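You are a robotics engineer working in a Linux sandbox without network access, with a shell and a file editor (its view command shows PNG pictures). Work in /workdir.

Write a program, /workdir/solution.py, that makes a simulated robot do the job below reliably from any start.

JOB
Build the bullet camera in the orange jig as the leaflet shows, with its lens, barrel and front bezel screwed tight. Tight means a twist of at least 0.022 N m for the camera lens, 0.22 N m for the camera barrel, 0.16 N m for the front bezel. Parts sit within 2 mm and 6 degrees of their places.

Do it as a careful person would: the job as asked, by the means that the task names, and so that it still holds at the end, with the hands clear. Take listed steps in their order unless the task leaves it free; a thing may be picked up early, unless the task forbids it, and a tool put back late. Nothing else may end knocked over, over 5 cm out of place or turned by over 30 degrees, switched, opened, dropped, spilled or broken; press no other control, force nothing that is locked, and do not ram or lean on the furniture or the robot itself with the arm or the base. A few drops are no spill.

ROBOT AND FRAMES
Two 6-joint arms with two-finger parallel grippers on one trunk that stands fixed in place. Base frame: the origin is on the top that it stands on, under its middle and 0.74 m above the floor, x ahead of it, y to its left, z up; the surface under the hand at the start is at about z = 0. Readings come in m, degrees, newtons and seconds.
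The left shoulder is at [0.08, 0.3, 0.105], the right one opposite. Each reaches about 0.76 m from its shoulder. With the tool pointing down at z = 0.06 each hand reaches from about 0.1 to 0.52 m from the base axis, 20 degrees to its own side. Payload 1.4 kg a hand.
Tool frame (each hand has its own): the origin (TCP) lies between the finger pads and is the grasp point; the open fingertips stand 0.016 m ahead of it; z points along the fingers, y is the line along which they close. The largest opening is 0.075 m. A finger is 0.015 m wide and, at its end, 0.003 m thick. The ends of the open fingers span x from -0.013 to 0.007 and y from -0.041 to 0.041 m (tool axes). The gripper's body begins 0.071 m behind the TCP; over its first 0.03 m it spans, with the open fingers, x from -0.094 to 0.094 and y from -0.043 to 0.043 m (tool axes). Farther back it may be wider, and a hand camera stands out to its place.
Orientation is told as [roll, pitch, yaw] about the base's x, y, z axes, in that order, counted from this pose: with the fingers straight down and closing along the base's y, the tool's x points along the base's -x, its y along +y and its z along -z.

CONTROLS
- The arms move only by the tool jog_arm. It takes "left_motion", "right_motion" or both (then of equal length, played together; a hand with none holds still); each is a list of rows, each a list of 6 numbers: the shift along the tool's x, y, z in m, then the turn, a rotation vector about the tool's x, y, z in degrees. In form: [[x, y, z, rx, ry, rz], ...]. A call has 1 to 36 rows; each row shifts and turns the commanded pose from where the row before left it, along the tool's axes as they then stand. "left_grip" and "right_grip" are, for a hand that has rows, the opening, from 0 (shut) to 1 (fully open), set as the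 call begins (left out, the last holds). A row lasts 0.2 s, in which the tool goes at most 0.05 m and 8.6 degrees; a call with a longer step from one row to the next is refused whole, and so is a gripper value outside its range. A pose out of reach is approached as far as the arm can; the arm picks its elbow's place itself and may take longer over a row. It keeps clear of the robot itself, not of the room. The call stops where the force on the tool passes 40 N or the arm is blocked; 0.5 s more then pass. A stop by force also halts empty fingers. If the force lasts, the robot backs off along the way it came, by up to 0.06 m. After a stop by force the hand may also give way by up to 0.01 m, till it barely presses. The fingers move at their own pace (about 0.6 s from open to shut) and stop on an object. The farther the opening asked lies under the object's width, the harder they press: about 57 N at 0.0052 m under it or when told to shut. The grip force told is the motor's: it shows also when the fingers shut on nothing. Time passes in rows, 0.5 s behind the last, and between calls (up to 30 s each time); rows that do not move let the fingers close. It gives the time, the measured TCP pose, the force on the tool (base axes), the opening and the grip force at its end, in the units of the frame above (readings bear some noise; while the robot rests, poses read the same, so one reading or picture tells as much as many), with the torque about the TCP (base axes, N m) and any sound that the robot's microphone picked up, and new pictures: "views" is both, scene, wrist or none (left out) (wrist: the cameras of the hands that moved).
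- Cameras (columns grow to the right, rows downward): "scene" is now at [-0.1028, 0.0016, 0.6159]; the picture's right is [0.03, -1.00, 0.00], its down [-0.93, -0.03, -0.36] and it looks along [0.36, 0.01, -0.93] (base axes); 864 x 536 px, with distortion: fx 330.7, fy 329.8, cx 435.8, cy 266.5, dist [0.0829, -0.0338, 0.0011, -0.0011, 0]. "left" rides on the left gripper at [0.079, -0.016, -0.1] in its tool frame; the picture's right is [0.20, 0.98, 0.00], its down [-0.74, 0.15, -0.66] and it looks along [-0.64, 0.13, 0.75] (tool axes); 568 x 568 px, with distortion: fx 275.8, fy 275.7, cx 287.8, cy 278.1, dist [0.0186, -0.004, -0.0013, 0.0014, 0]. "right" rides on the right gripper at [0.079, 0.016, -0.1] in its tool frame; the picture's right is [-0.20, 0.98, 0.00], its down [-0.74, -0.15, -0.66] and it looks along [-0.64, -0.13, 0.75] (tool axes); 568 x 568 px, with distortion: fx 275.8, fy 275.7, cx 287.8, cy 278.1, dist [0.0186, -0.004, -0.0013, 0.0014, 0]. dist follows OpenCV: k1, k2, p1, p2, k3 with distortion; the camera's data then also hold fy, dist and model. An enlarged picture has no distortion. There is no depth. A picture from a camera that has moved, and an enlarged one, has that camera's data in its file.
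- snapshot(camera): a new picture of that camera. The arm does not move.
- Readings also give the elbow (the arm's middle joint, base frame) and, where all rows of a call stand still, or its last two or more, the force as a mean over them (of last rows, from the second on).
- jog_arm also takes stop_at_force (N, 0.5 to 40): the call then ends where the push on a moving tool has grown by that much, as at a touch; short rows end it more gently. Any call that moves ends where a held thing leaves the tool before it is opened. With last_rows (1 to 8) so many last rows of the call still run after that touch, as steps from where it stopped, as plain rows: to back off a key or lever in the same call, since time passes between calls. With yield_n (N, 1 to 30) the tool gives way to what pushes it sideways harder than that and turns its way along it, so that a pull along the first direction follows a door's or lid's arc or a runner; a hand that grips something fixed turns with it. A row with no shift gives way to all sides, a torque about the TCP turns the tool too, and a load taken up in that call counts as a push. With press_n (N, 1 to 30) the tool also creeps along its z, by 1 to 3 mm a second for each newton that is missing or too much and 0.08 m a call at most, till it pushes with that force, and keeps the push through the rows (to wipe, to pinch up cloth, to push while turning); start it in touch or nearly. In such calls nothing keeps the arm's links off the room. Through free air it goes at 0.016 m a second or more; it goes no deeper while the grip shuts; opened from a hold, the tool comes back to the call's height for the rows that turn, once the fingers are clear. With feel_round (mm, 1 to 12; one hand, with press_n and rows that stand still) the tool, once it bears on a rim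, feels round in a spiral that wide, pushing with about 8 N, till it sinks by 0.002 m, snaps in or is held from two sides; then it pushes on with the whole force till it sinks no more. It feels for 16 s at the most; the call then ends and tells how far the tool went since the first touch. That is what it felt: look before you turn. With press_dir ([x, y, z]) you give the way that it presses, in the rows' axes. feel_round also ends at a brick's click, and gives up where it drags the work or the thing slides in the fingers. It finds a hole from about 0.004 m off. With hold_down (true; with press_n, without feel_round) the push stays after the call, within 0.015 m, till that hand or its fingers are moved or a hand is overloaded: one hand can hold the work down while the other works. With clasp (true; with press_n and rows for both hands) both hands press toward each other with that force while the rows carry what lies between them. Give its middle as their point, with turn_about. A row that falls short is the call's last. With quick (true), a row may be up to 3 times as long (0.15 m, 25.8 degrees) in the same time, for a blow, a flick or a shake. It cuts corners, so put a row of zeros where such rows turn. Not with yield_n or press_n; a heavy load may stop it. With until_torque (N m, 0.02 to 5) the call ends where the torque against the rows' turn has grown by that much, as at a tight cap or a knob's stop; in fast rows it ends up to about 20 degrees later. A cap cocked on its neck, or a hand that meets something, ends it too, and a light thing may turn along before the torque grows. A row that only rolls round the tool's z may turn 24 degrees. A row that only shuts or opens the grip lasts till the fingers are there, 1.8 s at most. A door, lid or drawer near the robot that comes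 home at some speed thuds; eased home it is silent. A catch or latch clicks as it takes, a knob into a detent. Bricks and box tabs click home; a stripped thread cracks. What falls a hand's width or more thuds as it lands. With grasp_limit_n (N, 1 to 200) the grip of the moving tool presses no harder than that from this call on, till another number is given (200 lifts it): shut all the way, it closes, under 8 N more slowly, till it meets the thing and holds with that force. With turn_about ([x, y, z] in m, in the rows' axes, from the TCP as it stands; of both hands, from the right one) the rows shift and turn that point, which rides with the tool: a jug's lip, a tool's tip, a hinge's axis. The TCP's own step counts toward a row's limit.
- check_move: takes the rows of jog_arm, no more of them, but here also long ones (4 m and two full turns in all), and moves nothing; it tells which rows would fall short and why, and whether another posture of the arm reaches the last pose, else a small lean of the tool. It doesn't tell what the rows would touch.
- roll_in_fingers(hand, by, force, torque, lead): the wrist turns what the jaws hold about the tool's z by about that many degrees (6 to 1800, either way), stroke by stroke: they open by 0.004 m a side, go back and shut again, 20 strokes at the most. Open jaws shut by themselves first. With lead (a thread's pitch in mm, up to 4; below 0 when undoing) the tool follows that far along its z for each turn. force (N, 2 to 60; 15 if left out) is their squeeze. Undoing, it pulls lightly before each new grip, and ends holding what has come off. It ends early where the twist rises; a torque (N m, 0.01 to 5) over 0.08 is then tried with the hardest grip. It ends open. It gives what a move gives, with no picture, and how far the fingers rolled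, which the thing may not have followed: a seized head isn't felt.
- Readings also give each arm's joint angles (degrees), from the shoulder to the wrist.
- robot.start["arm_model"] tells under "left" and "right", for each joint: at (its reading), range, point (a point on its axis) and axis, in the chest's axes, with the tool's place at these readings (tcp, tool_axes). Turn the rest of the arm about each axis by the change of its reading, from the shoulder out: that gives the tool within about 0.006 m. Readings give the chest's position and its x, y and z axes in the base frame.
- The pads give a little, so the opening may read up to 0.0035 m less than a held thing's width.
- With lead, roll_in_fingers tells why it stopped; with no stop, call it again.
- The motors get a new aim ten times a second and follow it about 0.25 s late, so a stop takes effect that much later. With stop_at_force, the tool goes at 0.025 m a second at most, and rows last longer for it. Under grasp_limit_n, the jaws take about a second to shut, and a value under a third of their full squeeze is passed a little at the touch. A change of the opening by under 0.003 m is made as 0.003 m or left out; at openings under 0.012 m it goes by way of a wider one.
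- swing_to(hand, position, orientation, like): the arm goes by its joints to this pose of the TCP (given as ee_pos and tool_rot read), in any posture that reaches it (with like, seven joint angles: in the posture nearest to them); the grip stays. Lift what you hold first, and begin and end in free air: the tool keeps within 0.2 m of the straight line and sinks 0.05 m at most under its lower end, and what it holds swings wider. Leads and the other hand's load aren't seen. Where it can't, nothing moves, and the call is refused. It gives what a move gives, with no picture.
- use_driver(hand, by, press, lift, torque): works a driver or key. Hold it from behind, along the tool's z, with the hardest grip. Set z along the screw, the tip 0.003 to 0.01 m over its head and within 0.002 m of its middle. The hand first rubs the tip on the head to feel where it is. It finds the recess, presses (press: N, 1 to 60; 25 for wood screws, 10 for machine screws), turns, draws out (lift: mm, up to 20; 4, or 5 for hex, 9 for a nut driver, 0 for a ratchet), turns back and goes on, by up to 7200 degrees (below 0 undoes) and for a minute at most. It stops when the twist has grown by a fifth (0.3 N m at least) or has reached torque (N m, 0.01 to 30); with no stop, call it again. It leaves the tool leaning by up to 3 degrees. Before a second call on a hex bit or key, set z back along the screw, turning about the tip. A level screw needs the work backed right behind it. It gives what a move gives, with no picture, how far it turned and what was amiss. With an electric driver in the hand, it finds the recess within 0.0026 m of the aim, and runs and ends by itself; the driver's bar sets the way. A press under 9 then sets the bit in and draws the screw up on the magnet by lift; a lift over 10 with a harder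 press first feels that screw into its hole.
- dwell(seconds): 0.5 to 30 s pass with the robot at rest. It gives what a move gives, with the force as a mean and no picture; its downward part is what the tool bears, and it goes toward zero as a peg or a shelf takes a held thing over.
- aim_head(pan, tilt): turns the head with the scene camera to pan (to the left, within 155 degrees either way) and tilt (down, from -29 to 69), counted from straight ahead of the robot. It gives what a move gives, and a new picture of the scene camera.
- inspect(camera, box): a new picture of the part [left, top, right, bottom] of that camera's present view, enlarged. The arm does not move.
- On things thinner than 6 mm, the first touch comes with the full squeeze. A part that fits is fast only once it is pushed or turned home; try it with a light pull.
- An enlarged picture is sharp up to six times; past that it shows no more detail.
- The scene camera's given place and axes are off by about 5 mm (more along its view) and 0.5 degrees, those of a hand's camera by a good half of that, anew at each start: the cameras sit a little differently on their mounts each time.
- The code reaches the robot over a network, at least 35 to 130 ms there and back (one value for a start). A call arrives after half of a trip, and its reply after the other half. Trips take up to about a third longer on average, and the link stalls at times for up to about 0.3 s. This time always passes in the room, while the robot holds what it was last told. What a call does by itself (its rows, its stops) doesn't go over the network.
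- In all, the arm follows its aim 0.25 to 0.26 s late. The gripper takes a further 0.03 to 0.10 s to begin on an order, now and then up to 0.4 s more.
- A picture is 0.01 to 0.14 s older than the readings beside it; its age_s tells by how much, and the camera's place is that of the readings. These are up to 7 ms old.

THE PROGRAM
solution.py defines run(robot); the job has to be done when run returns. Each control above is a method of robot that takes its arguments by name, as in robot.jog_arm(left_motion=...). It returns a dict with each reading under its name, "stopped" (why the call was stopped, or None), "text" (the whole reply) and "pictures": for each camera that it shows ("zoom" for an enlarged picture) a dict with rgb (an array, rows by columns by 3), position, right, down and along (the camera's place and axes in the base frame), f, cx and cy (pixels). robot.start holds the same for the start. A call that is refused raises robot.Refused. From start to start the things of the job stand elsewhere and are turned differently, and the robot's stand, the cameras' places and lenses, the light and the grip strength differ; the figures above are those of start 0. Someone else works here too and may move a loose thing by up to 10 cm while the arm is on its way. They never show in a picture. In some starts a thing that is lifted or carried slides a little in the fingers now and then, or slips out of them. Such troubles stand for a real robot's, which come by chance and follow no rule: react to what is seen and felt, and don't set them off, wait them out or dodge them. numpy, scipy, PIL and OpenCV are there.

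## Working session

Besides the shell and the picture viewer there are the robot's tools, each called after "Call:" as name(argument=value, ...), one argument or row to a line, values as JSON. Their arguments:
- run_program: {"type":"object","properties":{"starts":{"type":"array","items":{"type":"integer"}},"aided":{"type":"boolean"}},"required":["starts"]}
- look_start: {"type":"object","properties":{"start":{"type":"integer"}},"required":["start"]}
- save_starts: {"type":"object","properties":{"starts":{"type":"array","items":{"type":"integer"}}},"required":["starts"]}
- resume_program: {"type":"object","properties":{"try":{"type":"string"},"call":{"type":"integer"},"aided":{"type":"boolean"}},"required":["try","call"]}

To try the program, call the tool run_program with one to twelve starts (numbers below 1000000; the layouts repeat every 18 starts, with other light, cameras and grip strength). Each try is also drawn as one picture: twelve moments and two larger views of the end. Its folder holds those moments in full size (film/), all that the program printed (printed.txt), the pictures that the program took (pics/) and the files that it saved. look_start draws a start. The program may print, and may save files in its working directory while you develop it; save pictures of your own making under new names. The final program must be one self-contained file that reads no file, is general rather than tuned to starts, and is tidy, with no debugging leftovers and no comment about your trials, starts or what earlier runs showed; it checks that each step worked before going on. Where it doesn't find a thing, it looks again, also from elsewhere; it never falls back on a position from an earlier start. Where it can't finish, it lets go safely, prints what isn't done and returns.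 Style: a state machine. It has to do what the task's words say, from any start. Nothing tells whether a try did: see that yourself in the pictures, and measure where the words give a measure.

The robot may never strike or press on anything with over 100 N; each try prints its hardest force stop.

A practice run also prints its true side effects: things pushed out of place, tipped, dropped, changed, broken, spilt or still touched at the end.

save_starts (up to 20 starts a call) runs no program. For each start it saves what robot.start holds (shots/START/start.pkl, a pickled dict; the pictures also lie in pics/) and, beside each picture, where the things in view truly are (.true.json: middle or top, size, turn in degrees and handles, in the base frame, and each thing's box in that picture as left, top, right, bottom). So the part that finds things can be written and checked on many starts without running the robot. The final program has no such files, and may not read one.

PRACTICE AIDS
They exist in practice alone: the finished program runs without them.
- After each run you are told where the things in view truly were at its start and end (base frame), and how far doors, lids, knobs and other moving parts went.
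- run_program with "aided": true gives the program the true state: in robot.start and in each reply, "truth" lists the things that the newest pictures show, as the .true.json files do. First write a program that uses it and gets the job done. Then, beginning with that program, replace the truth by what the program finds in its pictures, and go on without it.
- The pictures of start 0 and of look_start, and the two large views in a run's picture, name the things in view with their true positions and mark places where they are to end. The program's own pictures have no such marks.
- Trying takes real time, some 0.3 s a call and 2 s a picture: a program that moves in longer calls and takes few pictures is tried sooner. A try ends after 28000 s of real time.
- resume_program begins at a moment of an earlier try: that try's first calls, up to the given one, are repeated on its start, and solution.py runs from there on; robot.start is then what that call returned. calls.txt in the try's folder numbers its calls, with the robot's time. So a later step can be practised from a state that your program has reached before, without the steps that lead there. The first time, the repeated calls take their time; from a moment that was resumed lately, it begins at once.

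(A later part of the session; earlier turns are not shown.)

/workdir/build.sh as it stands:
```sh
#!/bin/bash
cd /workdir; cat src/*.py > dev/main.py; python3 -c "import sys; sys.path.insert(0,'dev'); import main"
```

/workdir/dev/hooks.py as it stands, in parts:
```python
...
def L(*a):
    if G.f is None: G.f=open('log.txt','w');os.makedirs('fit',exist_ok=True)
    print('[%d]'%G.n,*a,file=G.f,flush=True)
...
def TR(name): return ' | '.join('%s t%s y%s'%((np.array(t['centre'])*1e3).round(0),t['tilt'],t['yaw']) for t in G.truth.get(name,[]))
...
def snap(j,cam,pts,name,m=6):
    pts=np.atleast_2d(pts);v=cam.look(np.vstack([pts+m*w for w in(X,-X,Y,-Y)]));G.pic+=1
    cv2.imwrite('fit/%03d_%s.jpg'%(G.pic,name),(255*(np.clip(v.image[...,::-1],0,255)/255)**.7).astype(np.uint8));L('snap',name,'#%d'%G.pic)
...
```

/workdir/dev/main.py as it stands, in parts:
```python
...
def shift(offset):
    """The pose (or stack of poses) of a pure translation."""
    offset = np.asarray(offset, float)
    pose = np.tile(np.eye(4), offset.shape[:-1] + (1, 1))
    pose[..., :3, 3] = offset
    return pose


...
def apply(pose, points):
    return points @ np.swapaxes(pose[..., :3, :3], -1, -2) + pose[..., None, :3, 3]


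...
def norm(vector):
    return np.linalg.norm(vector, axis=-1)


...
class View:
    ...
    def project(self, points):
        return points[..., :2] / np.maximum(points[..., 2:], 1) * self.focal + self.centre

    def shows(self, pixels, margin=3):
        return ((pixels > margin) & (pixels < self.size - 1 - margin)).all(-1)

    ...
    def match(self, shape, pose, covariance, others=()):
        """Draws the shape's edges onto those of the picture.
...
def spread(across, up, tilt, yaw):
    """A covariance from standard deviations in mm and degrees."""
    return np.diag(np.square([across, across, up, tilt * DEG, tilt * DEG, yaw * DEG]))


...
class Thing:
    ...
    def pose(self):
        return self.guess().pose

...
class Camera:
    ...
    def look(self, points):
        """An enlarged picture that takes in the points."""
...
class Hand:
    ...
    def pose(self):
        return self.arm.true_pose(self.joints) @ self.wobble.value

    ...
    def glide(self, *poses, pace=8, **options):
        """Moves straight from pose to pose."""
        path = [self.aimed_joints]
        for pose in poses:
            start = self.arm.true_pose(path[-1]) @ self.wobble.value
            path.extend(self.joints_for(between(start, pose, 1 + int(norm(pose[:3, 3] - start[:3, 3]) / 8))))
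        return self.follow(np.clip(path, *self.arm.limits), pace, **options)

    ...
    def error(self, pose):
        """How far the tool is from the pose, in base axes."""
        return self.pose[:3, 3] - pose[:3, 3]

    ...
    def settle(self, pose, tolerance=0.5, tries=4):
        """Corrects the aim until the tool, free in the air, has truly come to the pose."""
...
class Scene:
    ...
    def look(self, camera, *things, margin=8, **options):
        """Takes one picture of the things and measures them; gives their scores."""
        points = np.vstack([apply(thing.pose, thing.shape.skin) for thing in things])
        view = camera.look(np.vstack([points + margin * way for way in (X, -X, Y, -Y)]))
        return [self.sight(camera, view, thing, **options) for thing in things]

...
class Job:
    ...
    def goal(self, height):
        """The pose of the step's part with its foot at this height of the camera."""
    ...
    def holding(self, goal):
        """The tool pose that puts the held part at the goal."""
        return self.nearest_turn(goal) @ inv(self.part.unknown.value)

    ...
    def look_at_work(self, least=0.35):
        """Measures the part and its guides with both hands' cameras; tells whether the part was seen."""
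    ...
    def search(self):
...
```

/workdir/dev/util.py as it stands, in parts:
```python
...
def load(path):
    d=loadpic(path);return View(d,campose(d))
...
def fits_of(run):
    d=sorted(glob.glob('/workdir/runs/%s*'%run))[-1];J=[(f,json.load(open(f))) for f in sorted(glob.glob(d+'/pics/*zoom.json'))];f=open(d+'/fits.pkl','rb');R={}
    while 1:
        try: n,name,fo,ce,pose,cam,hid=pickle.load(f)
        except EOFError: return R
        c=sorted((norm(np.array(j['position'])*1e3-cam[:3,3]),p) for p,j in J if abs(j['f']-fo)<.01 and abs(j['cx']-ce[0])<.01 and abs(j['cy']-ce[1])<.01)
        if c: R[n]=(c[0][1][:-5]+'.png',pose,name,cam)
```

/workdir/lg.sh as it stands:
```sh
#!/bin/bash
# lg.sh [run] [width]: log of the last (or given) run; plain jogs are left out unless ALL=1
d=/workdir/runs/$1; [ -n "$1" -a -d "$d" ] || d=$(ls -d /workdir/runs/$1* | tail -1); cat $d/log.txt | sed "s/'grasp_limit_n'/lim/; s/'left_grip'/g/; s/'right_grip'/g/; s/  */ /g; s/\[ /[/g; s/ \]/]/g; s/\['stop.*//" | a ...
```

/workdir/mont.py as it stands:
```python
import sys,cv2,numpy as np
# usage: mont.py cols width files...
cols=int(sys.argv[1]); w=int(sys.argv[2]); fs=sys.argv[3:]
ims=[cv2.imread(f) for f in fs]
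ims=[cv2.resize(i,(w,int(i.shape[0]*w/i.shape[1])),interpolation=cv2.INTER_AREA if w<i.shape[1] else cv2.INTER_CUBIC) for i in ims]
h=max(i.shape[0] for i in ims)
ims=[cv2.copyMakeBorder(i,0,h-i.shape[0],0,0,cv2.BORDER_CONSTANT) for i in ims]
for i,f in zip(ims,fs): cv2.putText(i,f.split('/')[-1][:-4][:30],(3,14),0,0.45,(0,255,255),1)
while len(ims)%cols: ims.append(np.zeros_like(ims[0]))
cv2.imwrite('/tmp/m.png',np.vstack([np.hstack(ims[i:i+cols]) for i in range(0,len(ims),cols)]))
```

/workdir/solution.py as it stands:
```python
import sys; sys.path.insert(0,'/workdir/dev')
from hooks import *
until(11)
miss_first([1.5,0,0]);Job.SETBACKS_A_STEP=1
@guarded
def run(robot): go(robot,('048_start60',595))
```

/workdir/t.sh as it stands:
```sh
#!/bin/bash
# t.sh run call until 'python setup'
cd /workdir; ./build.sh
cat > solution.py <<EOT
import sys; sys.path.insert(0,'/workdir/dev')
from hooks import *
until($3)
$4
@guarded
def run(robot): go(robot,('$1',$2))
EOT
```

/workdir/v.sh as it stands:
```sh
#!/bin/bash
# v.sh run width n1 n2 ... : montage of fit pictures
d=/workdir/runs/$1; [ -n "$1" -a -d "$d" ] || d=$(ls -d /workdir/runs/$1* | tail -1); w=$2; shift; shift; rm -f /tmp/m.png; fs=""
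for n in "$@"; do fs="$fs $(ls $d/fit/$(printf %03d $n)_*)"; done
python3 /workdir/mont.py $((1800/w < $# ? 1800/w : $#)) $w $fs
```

```bash
cd /workdir; ./lg.sh "" 200 | head -50
```

```text
[595] == insert 10 lens hood l 1445s 
[596] see l camera lens ok s0.88 v0.33 m1.6 [0.1 0.2 -1.4] [282.2 80.3 70.6] t0.3 y36.2 #1
[596] see l diode ring ok s0.83 v0.65 m0.8 [0.1 -0. 0.5] [282. 80.1 78.8] t0.2 y-92.5 #2
[596] see l lens hood ok s0.72 v0.82 m1.0 [-0. -0.3 2.5] [279.6 80.8 104.6] t0.3 y-68.5 #3
[597] see r camera lens ok s0.66 v0.64 m1.3 [1. -0.2 -2.6] [282.1 80.3 70.6] t0.4 y36.2 #4
[597] see r diode ring ok s0.70 v0.77 m0.6 [-0.2 -0.3 1.] [282. 80.1 78.8] t0.2 y-92.5 #5
[597] see r lens hood ok s0.69 v0.36 m2.6 [0.1 1.1 4.4] [278.8 81.4 105.8] t0.0 y-68.5 #6
[599] settled [-1.6 -1.8 4.] [-0.9 -0.6 0.3] -0.15 [-0.1 -0.1 -0.4] -0.15
[600] see l camera lens ok s0.81 v0.33 m2.1 [0.7 0. -1.3] [282.2 80.4 70.5] t0.4 y36.2 #7
[600] see l diode ring ok s0.84 v0.64 m0.8 [0.1 -0. 0.3] [282. 80.2 78.7] t0.2 y-92.5 #8
[600] see l lens hood ok s0.71 v0.79 m2.5 [-0. -0.4 1.6] [280.7 80.9 101.4] t0.3 y-68.5 #9
[601] settled [0.1 -0.6 -0.4] [0.2 0.2 -0.2] -0.15
[607] lower 1.1 errs [0.1 0.7 0.1 0.3 0.1 1.1]
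[607] lateral [[-0.9, 0.3], [-0.9, 0.4], [-0.5, 0.4], [-0.7, 0.5], [-0.7, 0.6], [-0.3, 0.7]] w23.7
[607] == let_go 10 lens hood l 1481s [277. 80. 94.] t7 y-33.0
[608] jog l 2 {lim: 200, g: 0.44} F [-0.1, 0.8, 0.2] [-0.01, 0.03, 0.06] w32.9 0.2 t 1519.8 
[608] == check 10 lens hood l 1484s [278. 80. 92.] t0 y-33.0
[610] see l camera lens ok s0.66 v0.71 m1.7 [0.8 0.5 -4.3] [282.1 81. 70.5] t0.4 y36.2 #10
[610] see l diode ring ok s0.84 v0.69 m1.6 [0.3 0. 0.9] [282.1 80.8 78.7] t0.2 y-92.0 #11
[610] see l lens hood ok s0.82 v0.77 m1.7 [-0.8 0.9 2.4] [282.2 80.7 85.7] t0.3 y-68.1 #12
[611] see r diode ring ok s0.70 v0.70 m3.6 [-1.7 -0.6 0.5] [283.2 80. 78.6] t0.3 y-92.0 #13
[611] see r lens hood ok s0.72 v0.74 m1.0 [-1.1 -1.3 2.8] [283.8 79.6 84.3] t0.3 y-68.1 #14
[611] == seated 10 lens hood l 1489s [0.5 0.6 -0.] t0.2 y24.2 [278. 80. 92.] t0 y-33.0
[611] SAY The lens hood is in place.
```

```bash
cd /workdir; cat >> dev/hooks.py <<'E'
def window(offsets):
    def ins(s):
        hand,part,step=s.hand,s.part,s.step
        s.look_at_work();hand.settle(s.holding(s.goal(step.entry+1.5)),0.8);s.scene.look(hand.camera,*s.guides,part,least=0.35)
        for o in offsets:
            R=hand.pose[:3,:3];off=shift(R@np.array([*o,0.])*[1,1,0])
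            hand.settle(off@s.holding(s.goal(step.entry+1.5)),0.3);snap(s,hand.camera,part.middle,'a',20);a=TR('lens hood')
            T=s.holding(s.goal(step.entry-2));hand.glide(off@T,pace=1.8,rest=1);e=(R.T@hand.error(T)).round(1)
            T=s.holding(s.goal(step.entry-5.5));hand.glide(off@T,pace=1.8,rest=1);e2=(R.T@hand.error(T)).round(1)
            snap(s,hand.camera,part.middle,'b',20);L('WIN',o,e,e2,a,'->',TR('lens hood'),TR('camera lens'))
            hand.glide(off@s.holding(s.goal(step.entry+3)),pace=3,rest=1)
    Job.insert=ins
E
./t.sh 048_start60 595 11 'window([(0,0),(-1,0),(1,0),(0,1),(0,-1),(-1.7,0),(0,1.7),(0,-1.7),(-2.4,0),(1.7,0),(0,2.4),(-3.1,0),(2.4,0)])'
```

```text
(no output)
```

Call:
resume_program(
  try="048_start60",
  call=595,
  aided=true,
)

```text
start 60: the program ran to its end; ended at 1615 s after 117 calls; force stops 0; side effects: cam hood is still touched; picture: runs/052_start60/film.png
truly, at the start (base frame, m): tail cap middle [0.471, -0.034, 0.039], turned 76.0 degrees; sealing ring middle [0.427, 0.312, 0.018], turned -114.0 degrees; power board middle [0.315, 0.265, 0.021], turned -114.0 degrees; sensor board middle [0.296, -0.003, 0.007], turned -30.0 degrees; diode ring middle [0.392, 0.232, 0.019], turned -114.0 degrees; lens hood middle [0.154, -0.175, 0.009], turned 32.0 degrees; brass spacer middle [0.205, -0.011, 0.006], turned -123.0 degrees; nylon spacer middle [0.194, -0.128, 0.007], turned 147.0 degrees; brass spacer middle [0.349, -0.054, 0.006], turned 23.0 degrees; nylon spacer middle [0.42, -0.09, 0.007], turned 93.0 degrees; camera lens middle [0.299, -0.125, 0.023], turned 13.0 degrees; camera barrel middle [0.388, -0.199, 0.033], turned 140.0 degrees; front bezel middle [0.371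, 0.024, 0.007], turned 134.0 degrees; ribbed parts board middle [0.371, 0.289, 0.008], turned -114.0 degrees; peg board middle [0.278, -0.11, 0.008], turned -90.0 degrees; leaflet middle [0.626, 0.134, 0.133], turned -88.0 degrees
truly, at the end (base frame, m): tail cap middle [0.278, 0.08, 0.049], turned 89.0 degrees; sealing ring middle [0.278, 0.08, 0.035], turned 140.0 degrees; power board middle [0.278, 0.08, 0.054], turned -91.0 degrees; sensor board middle [0.278, 0.08, 0.069], turned -92.0 degrees; diode ring middle [0.278, 0.08, 0.081], turned 89.0 degrees; lens hood middle [0.277, 0.08, 0.115], turned -33.0 degrees; brass spacer middle [0.278, 0.097, 0.057], turned -144.0 degrees; nylon spacer middle [0.278, 0.063, 0.071], turned 129.0 degrees; brass spacer middle [0.278, 0.062, 0.057], turned -88.0 degrees; nylon spacer middle [0.278, 0.097, 0.071], turned -175.0 degrees; camera lens middle [0.278, 0.08, 0.085], turned 49.0 degrees; camera barrel middle [0.388, -0.199, 0.033], turned 140.0 degrees; front bezel middle [0.393, -0.049, 0.007], turned 133.0 degrees; peg board middle [0.278, -0.11, 0.008], turned -90.0 degrees; ribbed parts board middle [0.371, 0.289, 0.008], turned -114.0 degrees; leaflet middle [0.626, 0.134, 0.133], turned -88.0 degrees
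```

```bash
cd /workdir; ./lg.sh "" 200 | grep "WIN\|EXC"
```

```text
[608] WIN (0, 0) [0.6 0.5 -0.6] [0.2 0.5 -0.1] [278. 80. 109.] t1 y-33.0 -> [278. 80. 104.] t5 y-33.0 [278. 79. 85.] t0 y48.0
[614] WIN (-1, 0) [-1.4 0.3 -0.6] [-1.4 0.4 -1.] [278. 79. 110.] t5 y-33.0 -> [278. 79. 104.] t1 y-33.0 [278. 79. 85.] t0 y49.0
[623] WIN (1, 0) [0.7 -0. -0.] [0.6 0. -0.8] [278. 79. 110.] t2 y-33.0 -> [277. 80. 104.] t2 y-33.0 [278. 79. 85.] t0 y49.0
[632] WIN (0, 1) [0.1 0.7 0.9] [-0.1 0.7 -0.1] [278. 80. 110.] t2 y-33.0 -> [278. 80. 104.] t2 y-33.0 [278. 79. 85.] t0 y49.0
[639] WIN (0, -1) [0.5 -0.9 -0.9] [1. -0.7 -0.7] [276. 79. 110.] t2 y-33.0 -> [276. 80. 106.] t7 y-33.0 [277. 79. 85.] t0 y48.0
[648] WIN (-1.7, 0) [-2.3 -0.3 -1.] [-1.6 -0.1 -0.6] [278. 78. 112.] t7 y-33.0 -> [278. 78. 105.] t3 y-34.0 [277. 79. 85.] t0 y49.0
[657] WIN (0, 1.7) [-0.2 1.2 0.] [-0.2 1.1 -0.9] [279. 79. 113.] t3 y-34.0 -> [278. 80. 106.] t3 y-33.0 [278. 79. 85.] t0 y49.0
[666] WIN (0, -1.7) [-0.5 -2.1 -0.4] [0.2 -0.9 -0.8] [276. 79. 112.] t3 y-34.0 -> [277. 79. 106.] t3 y-34.0 [277. 80. 85.] t1 y49.0
[675] WIN (-2.4, 0) [-2.3 0. -1.7] [-2.1 -0.2 -1.2] [279. 78. 112.] t3 y-34.0 -> [278. 78. 106.] t6 y-33.0 [277. 80. 85.] t0 y49.0
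[684] WIN (1.7, 0) [2.7 -0.3 -1.7] [3.6 -0.3 -3.2] [276. 80. 111.] t6 y-33.0 -> [274. 82. 108.] t2 y-33.0 [278. 80. 85.] t0 y49.0
[693] WIN (0, 2.4) [-0.3 2.5 -0.1] [0.1 2.2 -0.7] [279. 81. 113.] t2 y-33.0 -> [278. 81. 108.] t2 y-33.0 [278. 80. 85.] t0 y49.0
[702] WIN (-3.1, 0) [-3.5 -0.8 -1.3] [-3.7 -0.2 -1.5] [278. 77. 113.] t2 y-33.0 -> [280. 76. 108.] t3 y-33.0 [278. 80. 85.] t0 y49.0
[711] WIN (2.4, 0) [3.1 -0.1 0.] [3. -0.1 -0.6] [276. 81. 114.] t3 y-33.0 -> [275. 81. 108.] t1 y-33.0 [278. 80. 85.] t0 y49.0
```

```bash
cd /workdir; cat > /tmp/bias.py <<'E'
import glob,re,pickle,numpy as np,collections
S=collections.defaultdict(list)
for d in sorted(glob.glob('runs/04[689]*')):
    F={}
    try:
        with open(d+'/fits.pkl','rb') as f:
            while True:
                x=pickle.load(f);F[x[0]]=x[4]
    except Exception: pass
    st=None
    for l in open(d+'/log.txt'):
        m=re.match(r'\[\d+\] == (\w+) (\d+) (.*?) ([lr]) \d+s',l)
        if m: st,part,h=m[1],m[3],m[4];continue
        m=re.match(r'\[\d+\]\s+see (\w) (.*?) ok s([\d.]+) v([\d.]+) m([\d.]+) \[(.*?)\].*#(\d+)',l)
        if m and int(m[7]) in F and st in('lift','carry','insert','check','grasp'):
            dd=np.array(m[6].split(),float);z=F[int(m[7])][2,3]
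            role='guide' if m[2]!=part else 'held' if st in('lift','carry','insert') else st
            cam='head' if m[1]=='s' else 'own' if m[1]==h else 'watch'
            S[m[2],role,cam].append([*dd,z,float(m[3])])
for k in sorted(S):
    a=np.array(S[k])
    if len(a)>9 and k[2]!='head' and k[1]!='grasp': print('%-14s %-6s %-6s n%4d'%(*k,len(a)),'dz %.1f+-%.1f at %.0f = %.1f%%'%(np.median(a[:,2]),a[:,2].std(),np.median(a[:,3]),100*np.median(a[:,2]/a[:,3])),'s%.2f'%np.median(a[:,4]))
E
python3 /tmp/bias.py; ls dev
```

```text
brass spacer   check  own    n  58 dz 0.2+-1.0 at 183 = 0.1% s0.70
brass spacer   check  watch  n  56 dz -0.1+-1.9 at 326 = -0.0% s0.71
brass spacer   held   own    n 241 dz 0.9+-1.0 at 144 = 0.6% s0.80
brass spacer   held   watch  n  54 dz 3.2+-2.4 at 325 = 1.0% s0.74
camera barrel  check  own    n  50 dz -0.4+-0.5 at 200 = -0.2% s0.84
camera barrel  check  watch  n  24 dz -0.7+-0.8 at 280 = -0.2% s0.71
camera barrel  guide  own    n 125 dz -0.4+-0.5 at 196 = -0.2% s0.85
camera barrel  guide  watch  n  50 dz -1.2+-1.3 at 303 = -0.4% s0.70
camera barrel  held   own    n 101 dz -0.3+-0.3 at 153 = -0.2% s0.82
camera barrel  held   watch  n  24 dz -2.2+-1.6 at 267 = -0.8% s0.77
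camera lens    check  own    n  54 dz -4.0+-0.9 at 173 = -2.4% s0.84
camera lens    check  watch  n  27 dz -3.7+-1.4 at 248 = -1.7% s0.75
camera lens    guide  own    n 186 dz -3.0+-1.4 at 168 = -1.9% s0.77
camera lens    guide  watch  n  76 dz -2.8+-2.7 at 297 = -0.9% s0.71
camera lens    held   own    n 115 dz -2.6+-0.9 at 150 = -1.7% s0.75
camera lens    held   watch  n  27 dz -3.5+-1.5 at 246 = -1.5% s0.70
diode ring     check  own    n  25 dz 0.4+-0.3 at 170 = 0.2% s0.85
diode ring     check  watch  n  24 dz 1.1+-0.5 at 326 = 0.3% s0.74
diode ring     guide  own    n 187 dz 0.2+-0.5 at 169 = 0.1% s0.83
diode ring     guide  watch  n  72 dz 0.4+-1.0 at 271 = 0.1% s0.70
diode ring     held   own    n 101 dz -0.3+-0.3 at 137 = -0.2% s0.81
diode ring     held   watch  n  24 dz 0.9+-0.8 at 318 = 0.3% s0.76
front bezel    check  own    n  50 dz 0.3+-0.7 at 164 = 0.2% s0.70
front bezel    check  watch  n  25 dz -1.1+-1.5 at 295 = -0.4% s0.84
front bezel    held   own    n 104 dz 0.0+-0.7 at 141 = 0.0% s0.70
front bezel    held   watch  n  25 dz -0.9+-1.4 at 296 = -0.3% s0.85
jig            guide  own    n 123 dz 0.8+-1.3 at 167 = 0.5% s0.78
jig            guide  watch  n  60 dz 0.5+-2.1 at 303 = 0.2% s0.76
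lens hood      check  own    n  25 dz 1.4+-0.4 at 169 = 0.8% s0.78
lens hood      check  watch  n  24 dz 2.3+-0.9 at 271 = 0.8% s0.73
lens hood      held   own    n 102 dz 2.4+-0.7 at 148 = 1.6% s0.68
lens hood      held   watch  n  24 dz 2.0+-1.5 at 268 = 0.7% s0.70
nylon spacer   check  own    n  25 dz -0.6+-0.8 at 177 = -0.4% s0.68
nylon spacer   check  watch  n  37 dz -1.1+-2.0 at 305 = -0.4% s0.81
nylon spacer   held   own    n 211 dz -0.8+-0.8 at 141 = -0.5% s0.81
nylon spacer   held   watch  n  49 dz -1.0+-2.1 at 285 = -0.4% s0.71
power board    check  own    n  30 dz -0.2+-0.5 at 183 = -0.1% s0.70
power board    check  watch  n  28 dz -0.2+-0.8 at 282 = -0.1% s0.69
power board    guide  own    n 342 dz -0.1+-0.4 at 173 = -0.1% s0.69
power board    guide  watch  n 168 dz 0.0+-0.9 at 309 = 0.0% s0.69
power board    held   own    n 121 dz -0.4+-0.5 at 138 = -0.3% s0.70
power board    held   watch  n  28 dz 0.0+-1.5 at 281 = -0.0% s0.67
sealing ring   check  own    n  31 dz -0.6+-0.7 at 187 = -0.3% s0.69
sealing ring   check  watch  n  29 dz -0.9+-0.6 at 211 = -0.4% s0.77
sealing ring   held   own    n 127 dz -0.9+-0.6 at 137 = -0.7% s0.87
sealing ring   held   watch  n  30 dz -1.2+-0.6 at 206 = -0.5% s0.79
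sensor board   check  own    n  27 dz 0.3+-0.4 at 170 = 0.2% s0.75
sensor board   check  watch  n  27 dz 0.3+-0.6 at 279 = 0.1% s0.75
sensor board   guide  own    n 439 dz 0.1+-0.5 at 167 = 0.1% s0.76
sensor board   guide  watch  n 202 dz 0.4+-0.9 at 283 = 0.1% s0.73
sensor board   held   own    n 113 dz -0.1+-0.4 at 143 = -0.1% s0.76
sensor board   held   watch  n  27 dz 1.1+-0.9 at 279 = 0.3% s0.72
tail cap       check  own    n  31 dz -1.3+-0.5 at 211 = -0.6% s0.72
tail cap       check  watch  n  31 dz -1.2+-1.3 at 302 = -0.4% s0.63
tail cap       guide  own    n 655 dz -0.6+-0.7 at 201 = -0.3% s0.76
tail cap       guide  watch  n 331 dz -0.8+-1.4 at 290 = -0.3% s0.70
tail cap       held   own    n 127 dz -0.7+-0.4 at 148 = -0.5% s0.73
tail cap       held   watch  n  31 dz -2.1+-1.4 at 298 = -0.7% s0.65
__pycache__
ba1.pkl
ba1.py
ba2.py
ba3.py
ba4.py
csurvey.py
dims.py
ex.py
fingerfit.py
hooks.py
inter.py
inter2.py
inter3.py
inter4.py
lash.py
lib0.py
main.py
off.py
refit.py
replay.py
selfc.py
selfc2.py
selfc3.py
selfc4.py
selfc5.py
selfc6.py
selfc7.py
tsearch.py
util.py
vis0.py
```

```bash
cd /workdir; cat dev/refit.py | head -40; sed -n 1,110p src/b1_shape.py; cat dev/util.py
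```

```text
"""refit.py KIND 'expr or function name' 'free literals' runs... : fits the numeric literals of a shape to the pictures of runs"""
from util import *
import re,inspect
kind=getattr(main,sys.argv[1]);src=sys.argv[2];free=sys.argv[3].split()
if hasattr(main,src): code=inspect.getsource(getattr(main,src))+'\nS=%s()'%src
else: code=src if 'S=' in src else 'S='+src
def make(p):
    c=re.sub(r'(?<![\w.])\d+\.?\d*',lambda m:repr(float(p[free.index(m.group())])) if m.group() in free else m.group(),code);g=dict(vars(main));exec(c,g);return g['S']
def raw(S,eye):
    h=S.hides;S.hides=lambda P,e:np.zeros(len(P),bool);r=S.outline(eye);S.hides=h;return r
D=[]
for run in sys.argv[4:]:
  for d in sorted(glob.glob('/workdir/runs/%s*'%run)):
    if not os.path.exists(d+'/fits.pkl'): continue
    J=[(f,json.load(open(f))) for f in sorted(glob.glob(d+'/pics/*zoom.json'))];f=open(d+'/fits.pkl','rb');k=0
    while 1:
        try: n,name,fo,ce,pose,cam,hid=pickle.load(f)
        except EOFError: break
        if name!=kind.name or pose[2,3]>float(os.environ.get('FAR',400)): continue
        c=[(norm(np.array(j['position'])*1e3-cam[:3,3]),p) for p,j in J if abs(j['f']-fo)<.01 and abs(j['cx']-ce[0])<.01 and abs(j['cy']-ce[1])<.01]
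        if len(c)==1: D.append([c[0][1][:-5]+'.png',pose,hid])
N=int(os.environ.get('N',24));D=[D[i] for i in np.unique(np.linspace(0,len(D)-1,N).astype(int))]
for d in D:
    v=d[0]=load(d[0]);hid=d[2]
    def clear(P,o,v=v,H=apply(d[1],hid)): return v.shows(v.project(P))&(norm(v.project(P)[:,None]-v.project(H)).min(1)>2.*v.focal/P[:,2] if len(H) else True)
    v.clear=clear
p=np.array(free,float);p0=p.copy()
for it in range(7):
    S=make(p);SS=[make(p+.01*e) for e in np.eye(len(p))];A=np.eye(len(p))*1.;b=(p0-p)*1.;sc=[]
    for d in D:
        v=d[0];f=v.match(S,d[1],spread(1,1,1,1));T=d[1]=f.pose;sc.append(f.score);eye=inv(T)[:3,3]
        if f.score<.4: continue
        P,St=raw(S,eye);ok=~S.hides(P,eye)&v.clear(apply(T,P),0);P,St=P[ok],St[ok];uv=v.project(apply(T,P));n=unit(v.project(apply(T,P+.1*St))-uv)[:,::-1]*[1,-1]
        w=max(1.5,[.7,.6,.5,.4,.3,.25,.25][it]*v.focal/T[2,3]);R=int(3*w);e,st=[a[:,R] for a in v._edges_across(uv,n,R,w)]
        Jp=np.array([((v.project(apply(T@from_twist(1e-4*t),P))-uv)*n).sum(1)/1e-4 for t in np.eye(6)]).T
        Jd=np.array([((v.project(apply(T,raw(s,eye)[0][ok]))-uv)*n).sum(1)/.01 for s in SS]).T
        Jx=np.c_[Jp,Jd];W=st/(1+(e/w)**2)**2/w**2*4;H=Jx.T@(W[:,None]*Jx);g=Jx.T@(W*e);K=H[6:,:6]@inv(H[:6,:6]+inv(spread(1,1,1,1)))
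        A+=H[6:,6:]-K@H[:6,6:];b+=g[6:]-K@g[:6]
    if it in(0,6): print(len(D),'score %.3f'%np.median(sc),np.sort(sc).round(2)[::max(1,len(sc)//10)])
    if it<6: p+=np.linalg.solve(A,b)*1.3

# ---------------------------------------------------------------- shapes

class Shape:
    """A thing's edges, solids and colours in its own axes, z up from its foot."""

    def __init__(self, roughness=0.2):
        self.roughness = roughness
        self.edges = np.zeros((0, 2, 3))
        self.skin = np.zeros((0, 3))
        self.flanks, self.tubes, self.hulls, self.paints = [], [], [], []

    @cached_property
    def middle(self):
        return (self.skin.min(0) + self.skin.max(0)) / 2

    @cached_property
    def radius(self):
        return norm(self.skin - self.middle).max()

    @cached_property
    def height(self):
        return self.skin[:, 2].max()

    @staticmethod
    def ring(radius, z, at=(0, 0), count=16):
        angle = np.arange(count) * 2 * np.pi / count
        return np.c_[at[0] + radius * np.cos(angle), at[1] + radius * np.sin(angle), np.full(count, z)]

    def _add_edges(self, points, stretches):
        self.edges = np.concatenate([self.edges, np.stack(np.broadcast_arrays(points, stretches), 1)])
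        return self

    def circle(self, radius, z, at=(0, 0), count=48):
        stretch = 2 * np.pi * radius / max(count, 1)
        return self._add_edges(self.ring(radius, z, at, count), np.cross(Z, self.ring(stretch, 0, count=count)))

    def line(self, corners, count=8):
        for start, end in zip(np.array(corners[:-1], float), np.array(corners[1:], float)):
            self._add_edges(start + np.linspace(0.1, 0.9, count)[:, None] * (end - start),
                            (end - start) / max(count, 1))
        return self

    def rectangle(self, half, z, at=(0, 0), count=8):
        signs = (1, 1), (-1, 1), (-1, -1), (1, -1), (1, 1)
        return self.line([(at[0] + a * half[0], at[1] + b * half[1], z) for a, b in signs], count)

    def tube(self, radius, low, high, bore=0, at=(0, 0), rims=(48, 48), flank=6):
        """An upright tube, with so many edge points on its two rims and on each flank."""
        for z, count in zip((low, high), rims):
            for rim in filter(None, (radius, bore)):
                self.circle(rim, z, at, count)
        self.tubes.append((np.array(at), radius, bore, low, high))
        if flank:
            levels = low + (high - low) * np.linspace(0.1, 0.9, flank)
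            self.flanks.append((np.array(at), radius, levels, Z * (high - low) / flank))
        levels = np.linspace(low, high, 2 + int((high - low) / max(6, radius / 2)))
        self.skin = np.vstack([self.skin] + [self.ring(radius, z, at, 4 * int(2 + radius / 5)) for z in levels])
        return self

    def sleeve(self, radius, low, high, bore=0, bevel=0.4):
        """A tube with chamfered rims."""
        self.tube(radius, low + bevel, high - bevel, bore, rims=(40, 40), flank=6 if high - low > 8 else 1)
        return self.tube(radius - bevel, low, high, bore and bore + bevel, rims=(24, 24), flank=0)

    def hull(self, corners):
        """A convex solid without edges to look for."""
        self.hulls.append(np.unique(ConvexHull(corners).equations.round(4), axis=0))
        self.skin = np.vstack([self.skin, corners])
        return self

    def box(self, half, low, high, at=(0, 0), rims=(8, 8)):
        self.rectangle(half, low, at, rims[0]).rectangle(half, high, at, rims[1])
        return self.hull([(at[0] + a * half[0], at[1] + b * half[1], z)
                          for a in (-1, 0, 1) for b in (-1, 0, 1) for z in (low, high)])

    def paint(self, colour, *rings):
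        """Notes the colour that the thing has on these rings of (radius, z)."""
        self.paints.append((colour, np.vstack([self.ring(*ring) for ring in rings])))
        return self

    def outline(self, eye):
        """The edge points that are seen from eye, and the stretch of edge that each stands for."""
        edges = [self.edges]
        for at, radius, levels, stretch in self.flanks:
            toward = eye[:2] - at
            spread = np.arccos(min(1, radius / norm(toward)))
            for angle in np.arctan2(toward[1], toward[0]) + np.array([spread, -spread]):
                points = [*(at + radius * np.array([np.cos(angle), np.sin(angle)])), 0] + levels[:, None] * Z
                edges.append(np.stack(np.broadcast_arrays(points, stretch), 1))
        edges = np.concatenate(edges)
        return edges[~self.hides(edges[:, 0], eye)].transpose(1, 0, 2)

    def grown(self, by):
        """The shape with its solids grown by so much."""
        shape = copy(self)
        shape.tubes = [(at, radius + by, bore, low - by, high + by) for at, radius, bore, low, high in self.tubes]
        shape.hulls = [planes - [0, 0, 0, by] for planes in self.hulls]
        return shape

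    def hides(self, points, eye, grow=-0.12):
        """Which of the points the solids, grown by so much, hide from eye."""
        rays = eye - points + 1e-9
        hidden = np.zeros(len(points), bool)
        a = (rays[:, :2] ** 2).sum(1)
        for at, radius, bore, low, high in self.tubes:
            b, c = ((points[:, :2] - at) * rays[:, :2]).sum(1), ((points[:, :2] - at) ** 2).sum(1)
            ends = (np.array([[low - grow], [high + grow]]) - points[:, 2]) / rays[:, 2]
            root = np.sqrt(np.maximum(b * b - a * (c - (radius + grow) ** 2), 0))
            enter = np.maximum(np.maximum(ends.min(0), 0), (-b - root) / a)
import sys,json,glob,pickle,os,time; sys.path.insert(0,'/workdir/dev')
from main import *
import main
np.set_printoptions(precision=2,suppress=True,linewidth=200)
def loadpic(path):
    d=json.load(open(path[:-4]+'.json'));d['rgb']=cv2.imread(path)[...,::-1].copy();return d
def campose(d):
    T=shift(np.array(d['position'])*1e3);T[:3,:3]=Rotation.from_matrix(np.array([d['right'],d['down'],d['along']]).T).as_matrix();return T
def load(path):
    d=loadpic(path);return View(d,campose(d))
def draw(v,items,scale=1,crop=False,others=()):
    im=cv2.resize((255*(np.clip(v.image[...,::-1],0,255)/255)**.7).astype(np.uint8),None,fx=scale,fy=scale,interpolation=cv2.INTER_CUBIC)
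    for M,T in items:
        P,uv,n,_=v.outline(M,T)
        if not len(P): continue
        ok=v.clear(apply(T,P),others);w=max(1.5,.2*v.focal/T[2,3]);d,st=[a[:,4] for a in v._edges_across(uv,n,4,w)]
        for p,g,o in zip(uv,(abs(d)<w*.8)&(st>.2),ok): cv2.circle(im,tuple(int(x) for x in np.clip((p+.5)*scale-.5,-1e4,1e4)*16),16,(255,128,0) if not o else(0,255,0) if g else(0,0,255),-1,cv2.LINE_AA,4)
    if crop:
        c=(uv.min(0)+uv.max(0))/2*scale;s=min(1500,int((uv.max(0)-uv.min(0)).max()*scale*1.3)+10);im=cv2.getRectSubPix(im,(s,s),tuple(c))
    return im
def montage(ims,cols,w,out='/tmp/m.png',labels=None):
    ims=[cv2.resize(i,(w,int(i.shape[0]*w/i.shape[1])),interpolation=cv2.INTER_AREA if w<i.shape[1] else cv2.INTER_CUBIC) for i in ims];h=max(i.shape[0] for i in ims)
    ims=[cv2.copyMakeBorder(i,0,h-i.shape[0],0,0,cv2.BORDER_CONSTANT) for i in ims]
    for i,l in zip(ims,labels or []): cv2.putText(i,l,(3,14),0,0.45,(0,0,0),3);cv2.putText(i,l,(3,14),0,0.45,(0,255,255),1)
    while len(ims)%cols: ims.append(np.zeros_like(ims[0]))
    cv2.imwrite(out,np.vstack([np.hstack(ims[i:i+cols]) for i in range(0,len(ims),cols)]))
U=np.array([1,1,1,DEG,DEG,DEG])
def fits_of(run):
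    d=sorted(glob.glob('/workdir/runs/%s*'%run))[-1];J=[(f,json.load(open(f))) for f in sorted(glob.glob(d+'/pics/*zoom.json'))];f=open(d+'/fits.pkl','rb');R={}
    while 1:
        try: n,name,fo,ce,pose,cam,hid=pickle.load(f)
        except EOFError: return R
        c=sorted((norm(np.array(j['position'])*1e3-cam[:3,3]),p) for p,j in J if abs(j['f']-fo)<.01 and abs(j['cx']-ce[0])<.01 and abs(j['cy']-ce[1])<.01)
        if c: R[n]=(c[0][1][:-5]+'.png',pose,name,cam)
```

```bash
cd /workdir; ./lg.sh 048_start60 120 | awk '/== lift 6/{f=1} /== run_down 6/{f=0} f' | grep "camera lens ok" | awk '{print $1,$3,$NF}' | tr '\n' ' '; ./v.sh 048_start60 600 $(./lg.sh 048_start60 200 | awk '/== lift 6/{f=1} /== run_down 6/{f=0} f' | grep "camera lens ok" | awk '{print substr($NF,2)}' | sed -n '1p;4p;6p') 225 234 240
```

```text
[356] r #155 [359] r #157 [363] r #159 [364] l #161 [367] r #163 [376] r #165 [377] l #167 [383] l #169 
```

View /tmp/m.png

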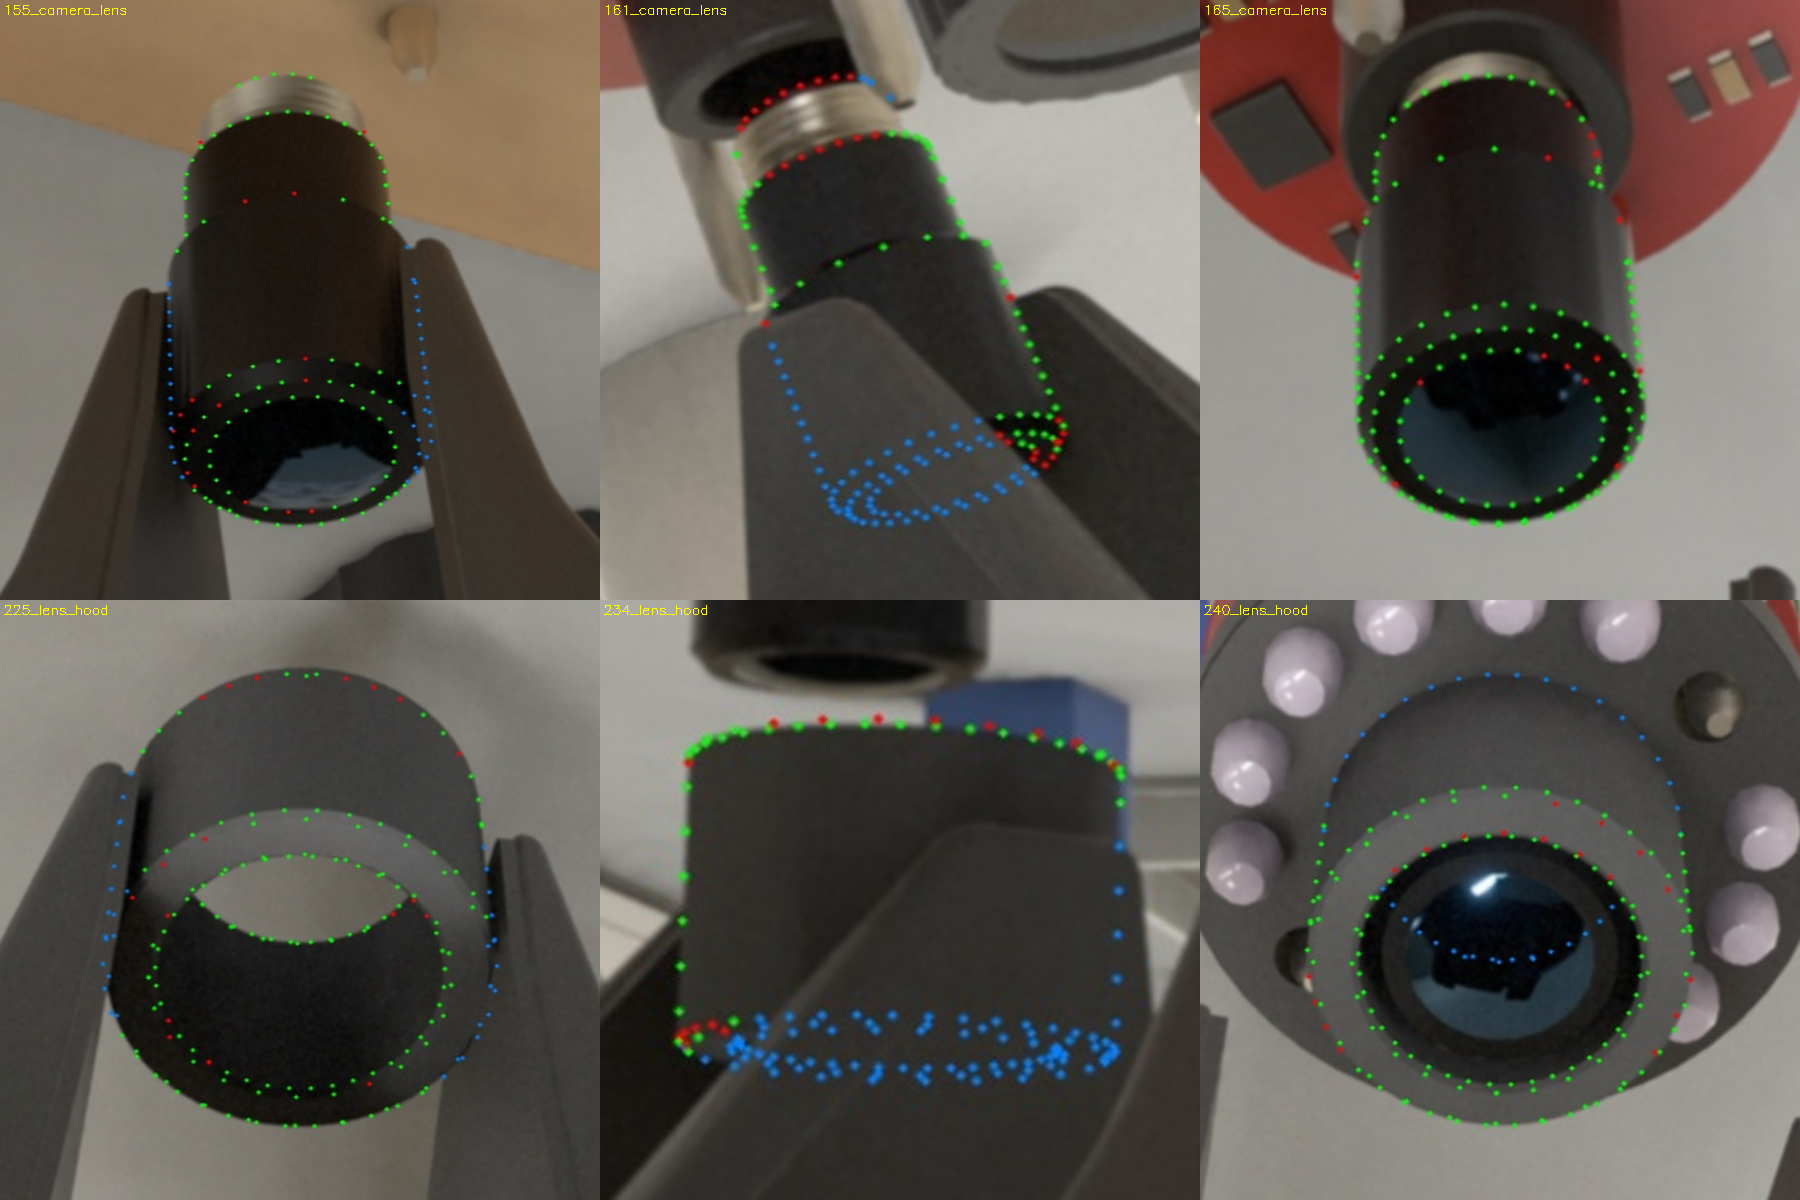

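```bash
cd /workdir; cat > /tmp/w.py <<'E'
import glob,re,numpy as np,collections
S=collections.defaultdict(list)
for d in sorted(glob.glob('runs/04[689]*')):
    prev=''
    for l in open(d+'/log.txt'):
        m=re.match(r'\[\d+\] == lift \d+ (.*?) [lr] ',l)
        if m and 'jog' in prev: S[m[1]].append(float(re.search(r' w([\d.]+)',prev)[1]))
        prev=l
for k,v in S.items(): print(k,len(v),np.median(v),np.std(v).round(2))
E
python3 /tmp/w.py; tail -5 dev/refit.py; cd dev; N=30 python3 refit.py HOOD "Shape().tube(12.5, 0, 16.6, 9.2, rims=(48, 48)).tube(11.6, 0.5, 17.3, 9.3, rims=(0, 24), flank=0)" "16.6 9.2 11.6 17.3 9.3" 048_start5 046_start2
```

```text
tail cap 34 56.7 0.16
sealing ring 34 3.3 0.18
power board 31 44.8 0.07
brass spacer 65 8.8 0.2
sensor board 32 18.1 0.09
camera lens 34 15.9 0.15
nylon spacer 69 8.6 0.24
diode ring 26 44.9 0.08
lens hood 27 23.2 0.42
camera barrel 26 57.4 0.3
front bezel 29 58.8 0.18
        A+=H[6:,6:]-K@H[:6,6:];b+=g[6:]-K@g[:6]
    if it in(0,6): print(len(D),'score %.3f'%np.median(sc),np.sort(sc).round(2)[::max(1,len(sc)//10)])
    if it<6: p+=np.linalg.solve(A,b)*1.3
print('  '.join('%s->%.2f(%.2f)'%t for t in zip(free,p,np.sqrt(np.diag(inv(A))))))
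o=np.argsort(sc);o=[i for i in o if sc[i]>.4];montage([draw(D[i][0],[(S,D[i][1])],1,True) for i in np.array(o)[np.unique(np.linspace(0,len(o)-1,3).astype(int))]],3,600,'/tmp/r_%s.png'%sys.argv[1])
30 score 0.606 [0.43 0.49 0.53 0.58 0.6  0.61 0.63 0.67 0.7  0.71]
30 score 0.790 [0.57 0.63 0.73 0.77 0.78 0.79 0.8  0.89 0.9  0.9 ]
16.6->16.54(0.03)  9.2->9.24(0.00)  11.6->12.47(0.01)  17.3->16.54(0.03)  9.3->9.22(0.01)
```

```bash
cd /workdir/dev; N=40 python3 refit.py LENS "S=Shape().tube(5.2, 0, 0.8, rims=(24, 0), flank=0).tube(6.0, 0.8, 6.2, rims=(0, 0), flank=1).tube(7.2, 6.2, 15.4, rims=(32, 0), flank=5).tube(8.5, 15.4, 29.8, rims=(16, 32), flank=10).tube(7.64, 29.8, 30.8, rims=(0, 32), flank=0).circle(6.07, 30.8, count=24)" "5.2 6.2 7.2 15.4 29.8 30.8 7.64 6.07" 048_start5 046_start2
cat > cmpfit.py <<'E'
"""cmpfit.py KIND expr runs: depth change and scores from the present shape to a new one"""
from util import *
kind=getattr(main,sys.argv[1]);S=eval(sys.argv[2],vars(main));R=[]
for run in sys.argv[3:]:
    d=sorted(glob.glob('/workdir/runs/%s*'%run))[-1];F=fits_of(run);f=open(d+'/fits.pkl','rb')
    while 1:
        try: n,name,fo,ce,pose,cam,hid=pickle.load(f)
        except EOFError: break
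        if name!=kind.name or pose[2,3]>400 or n not in F: continue
        v=load(F[n][0]);H=apply(pose,hid)
        v.clear=lambda P,o: v.shows(v.project(P))&(norm(v.project(P)[:,None]-v.project(H)).min(1)>2.*v.focal/P[:,2] if len(H) else True)
        a=v.match(kind.shape,pose,spread(3,3,1,1));b=v.match(S,pose,spread(3,3,1,1));b=v.match(S,b.pose,spread(3,3,1,1))
        R.append([a.score,b.score,100*(b.pose[2,3]/a.pose[2,3]-1),pose[2,3]])
R=np.array(R)
for m in R[:,3]<200,R[:,3]>200: print(m.sum(),np.median(R[m],0),np.percentile(R[m],10,axis=0))
E
python3 cmpfit.py HOOD "Shape().tube(12.4, 0, 16.4, 9.15).tube(11.5, 16, 17.3, 10, rims=(0, 0), flank=0)" 048_start60 048_start55 048_start56 046_start27 046_start36
```

```text
40 score 0.751 [0.   0.57 0.67 0.69 0.73 0.75 0.8  0.82 0.83 0.88]
40 score 0.807 [0.   0.59 0.7  0.75 0.78 0.81 0.83 0.85 0.88 0.91]
5.2->5.10(0.06)  6.2->6.11(0.03)  7.2->7.22(0.01)  15.4->15.19(0.04)  29.8->29.43(0.05)  30.8->30.52(0.05)  7.64->7.63(0.01)  6.07->6.07(0.01)
35 [  0.72   0.8   -0.9  152.19] [  0.65   0.67  -1.41 145.16]
10 [  0.73   0.85  -0.82 261.86] [  0.7    0.76  -0.93 223.98]
```

```bash
cd /workdir; for d in runs/046* runs/048*; do grep "== seated 6" $d/log.txt | sed 's/  */ /g; s/\[ /[/g' | awk '{printf "%s %s | ", $10,$15}'; done; echo; cd dev; python3 cmpfit.py LENS "Shape().tube(5.1, 0, 0.8, rims=(24, 0), flank=0).tube(6.0, 0.8, 6.1, rims=(0, 0), flank=1).tube(7.2, 6.1, 15.2, rims=(32, 0), flank=5).tube(8.5, 15.2, 29.4, rims=(16, 32), flank=10).tube(7.63, 29.4, 30.5, rims=(0, 32), flank=0).circle(6.07, 30.5, count=24)" 048_start60 048_start55 048_start56 046_start27 046_start36; cd ..; ./lg.sh 048_start60 200 | awk '/== lift 6/{f=1} /== choose 7/{f=0} f' | grep -v "jog\|run_down\|settled" | cut -c1-130
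```

```text
0. -69. | 0.1 [278. | 0.1 79. | -0. 80. | 0.1 [278. | 0. -19. | 0. -70. | 0.1 -70. | 0.1 [278. | 0. -70. | -0.1 -120. | -0. -120. | -0.1 80. | -0. 80. | 0.1 -120. | 0. -120. | -0.1 29. | -0.1 29. | -0. 30. | 0. 30. | 0.1 -21. | 0.1 -20. | -0. -119. | 0.1 -120. | -0.1 [278. | -0. 80. | -0. 30. | -0. 30. | 0.1 -71. | 0.1 -71. | -0. -71. | 0. -71. | 0.1 79. | 0. 79. | 0.2 79. | 0. 79. | 0. -121. | 0. -120. | 0.1 80. | 0. 80. | -0. -70. | -0.1 [278. | 0. -21. | 0. -21. | 
90 [  0.8    0.81   2.33 163.92] [  0.68   0.68   1.   144.31]
24 [  0.72   0.73   2.3  258.59] [  0.65   0.64   0.51 216.61]
[354] == lift 6 camera lens r 1559s [298. -124. 23.] t0 y13.0
[356] see r camera lens ok s0.76 v0.77 m0.9 [0. 0.3 -2.4] [303.2 -123.3 28.4] t0.2 y0.2 #155
[356] == carry 6 camera lens r 1563s [299. -124. 43.] t0 y13.0
[359] see r sensor board ok s0.77 v0.94 m2.1 [-1.4 0.3 0.2] [283.9 80.3 63.] t0.3 y89.8 #156
[359] see r camera lens ok s0.71 v0.77 m0.8 [0. 0.4 -2.] [285.6 82.5 97.1] t0.3 y38.8 #157
[360] route left 2.4s 30.0 22.0 30.0
[362] == insert 6 camera lens r 1596s [280. 80. 94.] t1 y51.0
[363] see r sensor board ok s0.77 v0.81 m2.6 [0.9 0.5 -0.2] [283.8 80.4 63.] t0.3 y89.8 #158
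[363] see r camera lens ok s0.73 v0.77 m1.0 [0.1 0.3 -1.8] [284.6 79.2 80.1] t0.5 y38.9 #159
[364] see l sensor board ok s0.79 v0.80 m1.0 [0.1 0.9 -0.5] [283.8 80.4 63.] t0.3 y89.8 #160
[364] see l camera lens ok s0.68 v0.53 m2.1 [-0.6 -1.3 -4.] [284.9 80. 79.1] t0.7 y38.9 #161
[367] see r sensor board ok s0.77 v0.78 m3.0 [1.1 -0.2 0.5] [283.6 80.4 63.1] t0.3 y89.9 #162
[367] see r camera lens ok s0.71 v0.77 m1.2 [0.1 0.5 -2.6] [284.8 80. 77.9] t0.2 y38.9 #163
[373] lower 1.0 errs [-0.8 1.]
[373] == let_go 6 camera lens r 1628s [279. 79. 88.] t1 y51.0
[374] == check 6 camera lens r 1631s [279. 79. 88.] t0 y51.0
[376] see r sensor board ok s0.80 v0.73 m0.5 [0.1 -0.4 -0.1] [283.5 80.2 63.1] t0.3 y90.0 #164
[376] see r camera lens ok s0.84 v1.00 m1.7 [0.9 2. -4.] [283.5 79.9 74.] t0.7 y38.9 #165
[377] see l sensor board ok s0.77 v0.77 m1.1 [0.2 0.1 0.8] [283.4 80. 63.1] t0.3 y89.9 #166
[377] see l camera lens ok s0.82 v0.86 m1.3 [-1.2 -0.5 -4.6] [283.6 80. 73.4] t0.4 y38.9 #167
[377] == seated 6 camera lens r 1641s [-0. 0.2 2.9] t0.6 y128.9 [279. 79. 88.] t0 y51.0
[377] == reach_for_thread 6 camera lens r 1642s [279. 79. 88.] t0 y51.0
[383] see l sensor board ok s0.77 v0.75 m1.6 [-0.7 -0.8 -0.8] [283.4 79.7 63.1] t0.3 y89.8 #168
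[383] see l camera lens ok s0.81 v1.00 m1.8 [0.3 1.1 -4.4] [283.6 79.8 73.4] t0.4 y38.8 #169
[420] == tighten 6 camera lens l 1881s [278. 80. 85.] t0 y48.0
[431] == check 6 camera lens l 1912s [278. 79. 85.] t0 y47.0
[433] see l sensor board ok s0.77 v0.68 m3.4 [0.2 -0.4 -0.5] [283.2 79.5 63.1] t0.3 y86.3 #170
[433] see l camera lens ok s0.82 v1.00 m1.5 [0.2 1.1 -4.5] [283.2 79.5 70.7] t0.4 y36.0 #171
[434] see s sensor board ok s0.64 v0.69 m2.0 [-1.5 0.1 1.5] [283. 80.6 63.1] t0.2 y86.2 #172
[434] see s camera lens ok s0.73 v0.98 m1.2 [1.2 0.4 -10.8] [283.1 80.6 70.6] t0.3 y35.9 #173
[434] == seated 6 camera lens l 1921s [-0. 0. 0.1] t0.4 y129.0 [278. 79. 85.] t0 y47.0
[434] SAY The camera lens is tight.
```

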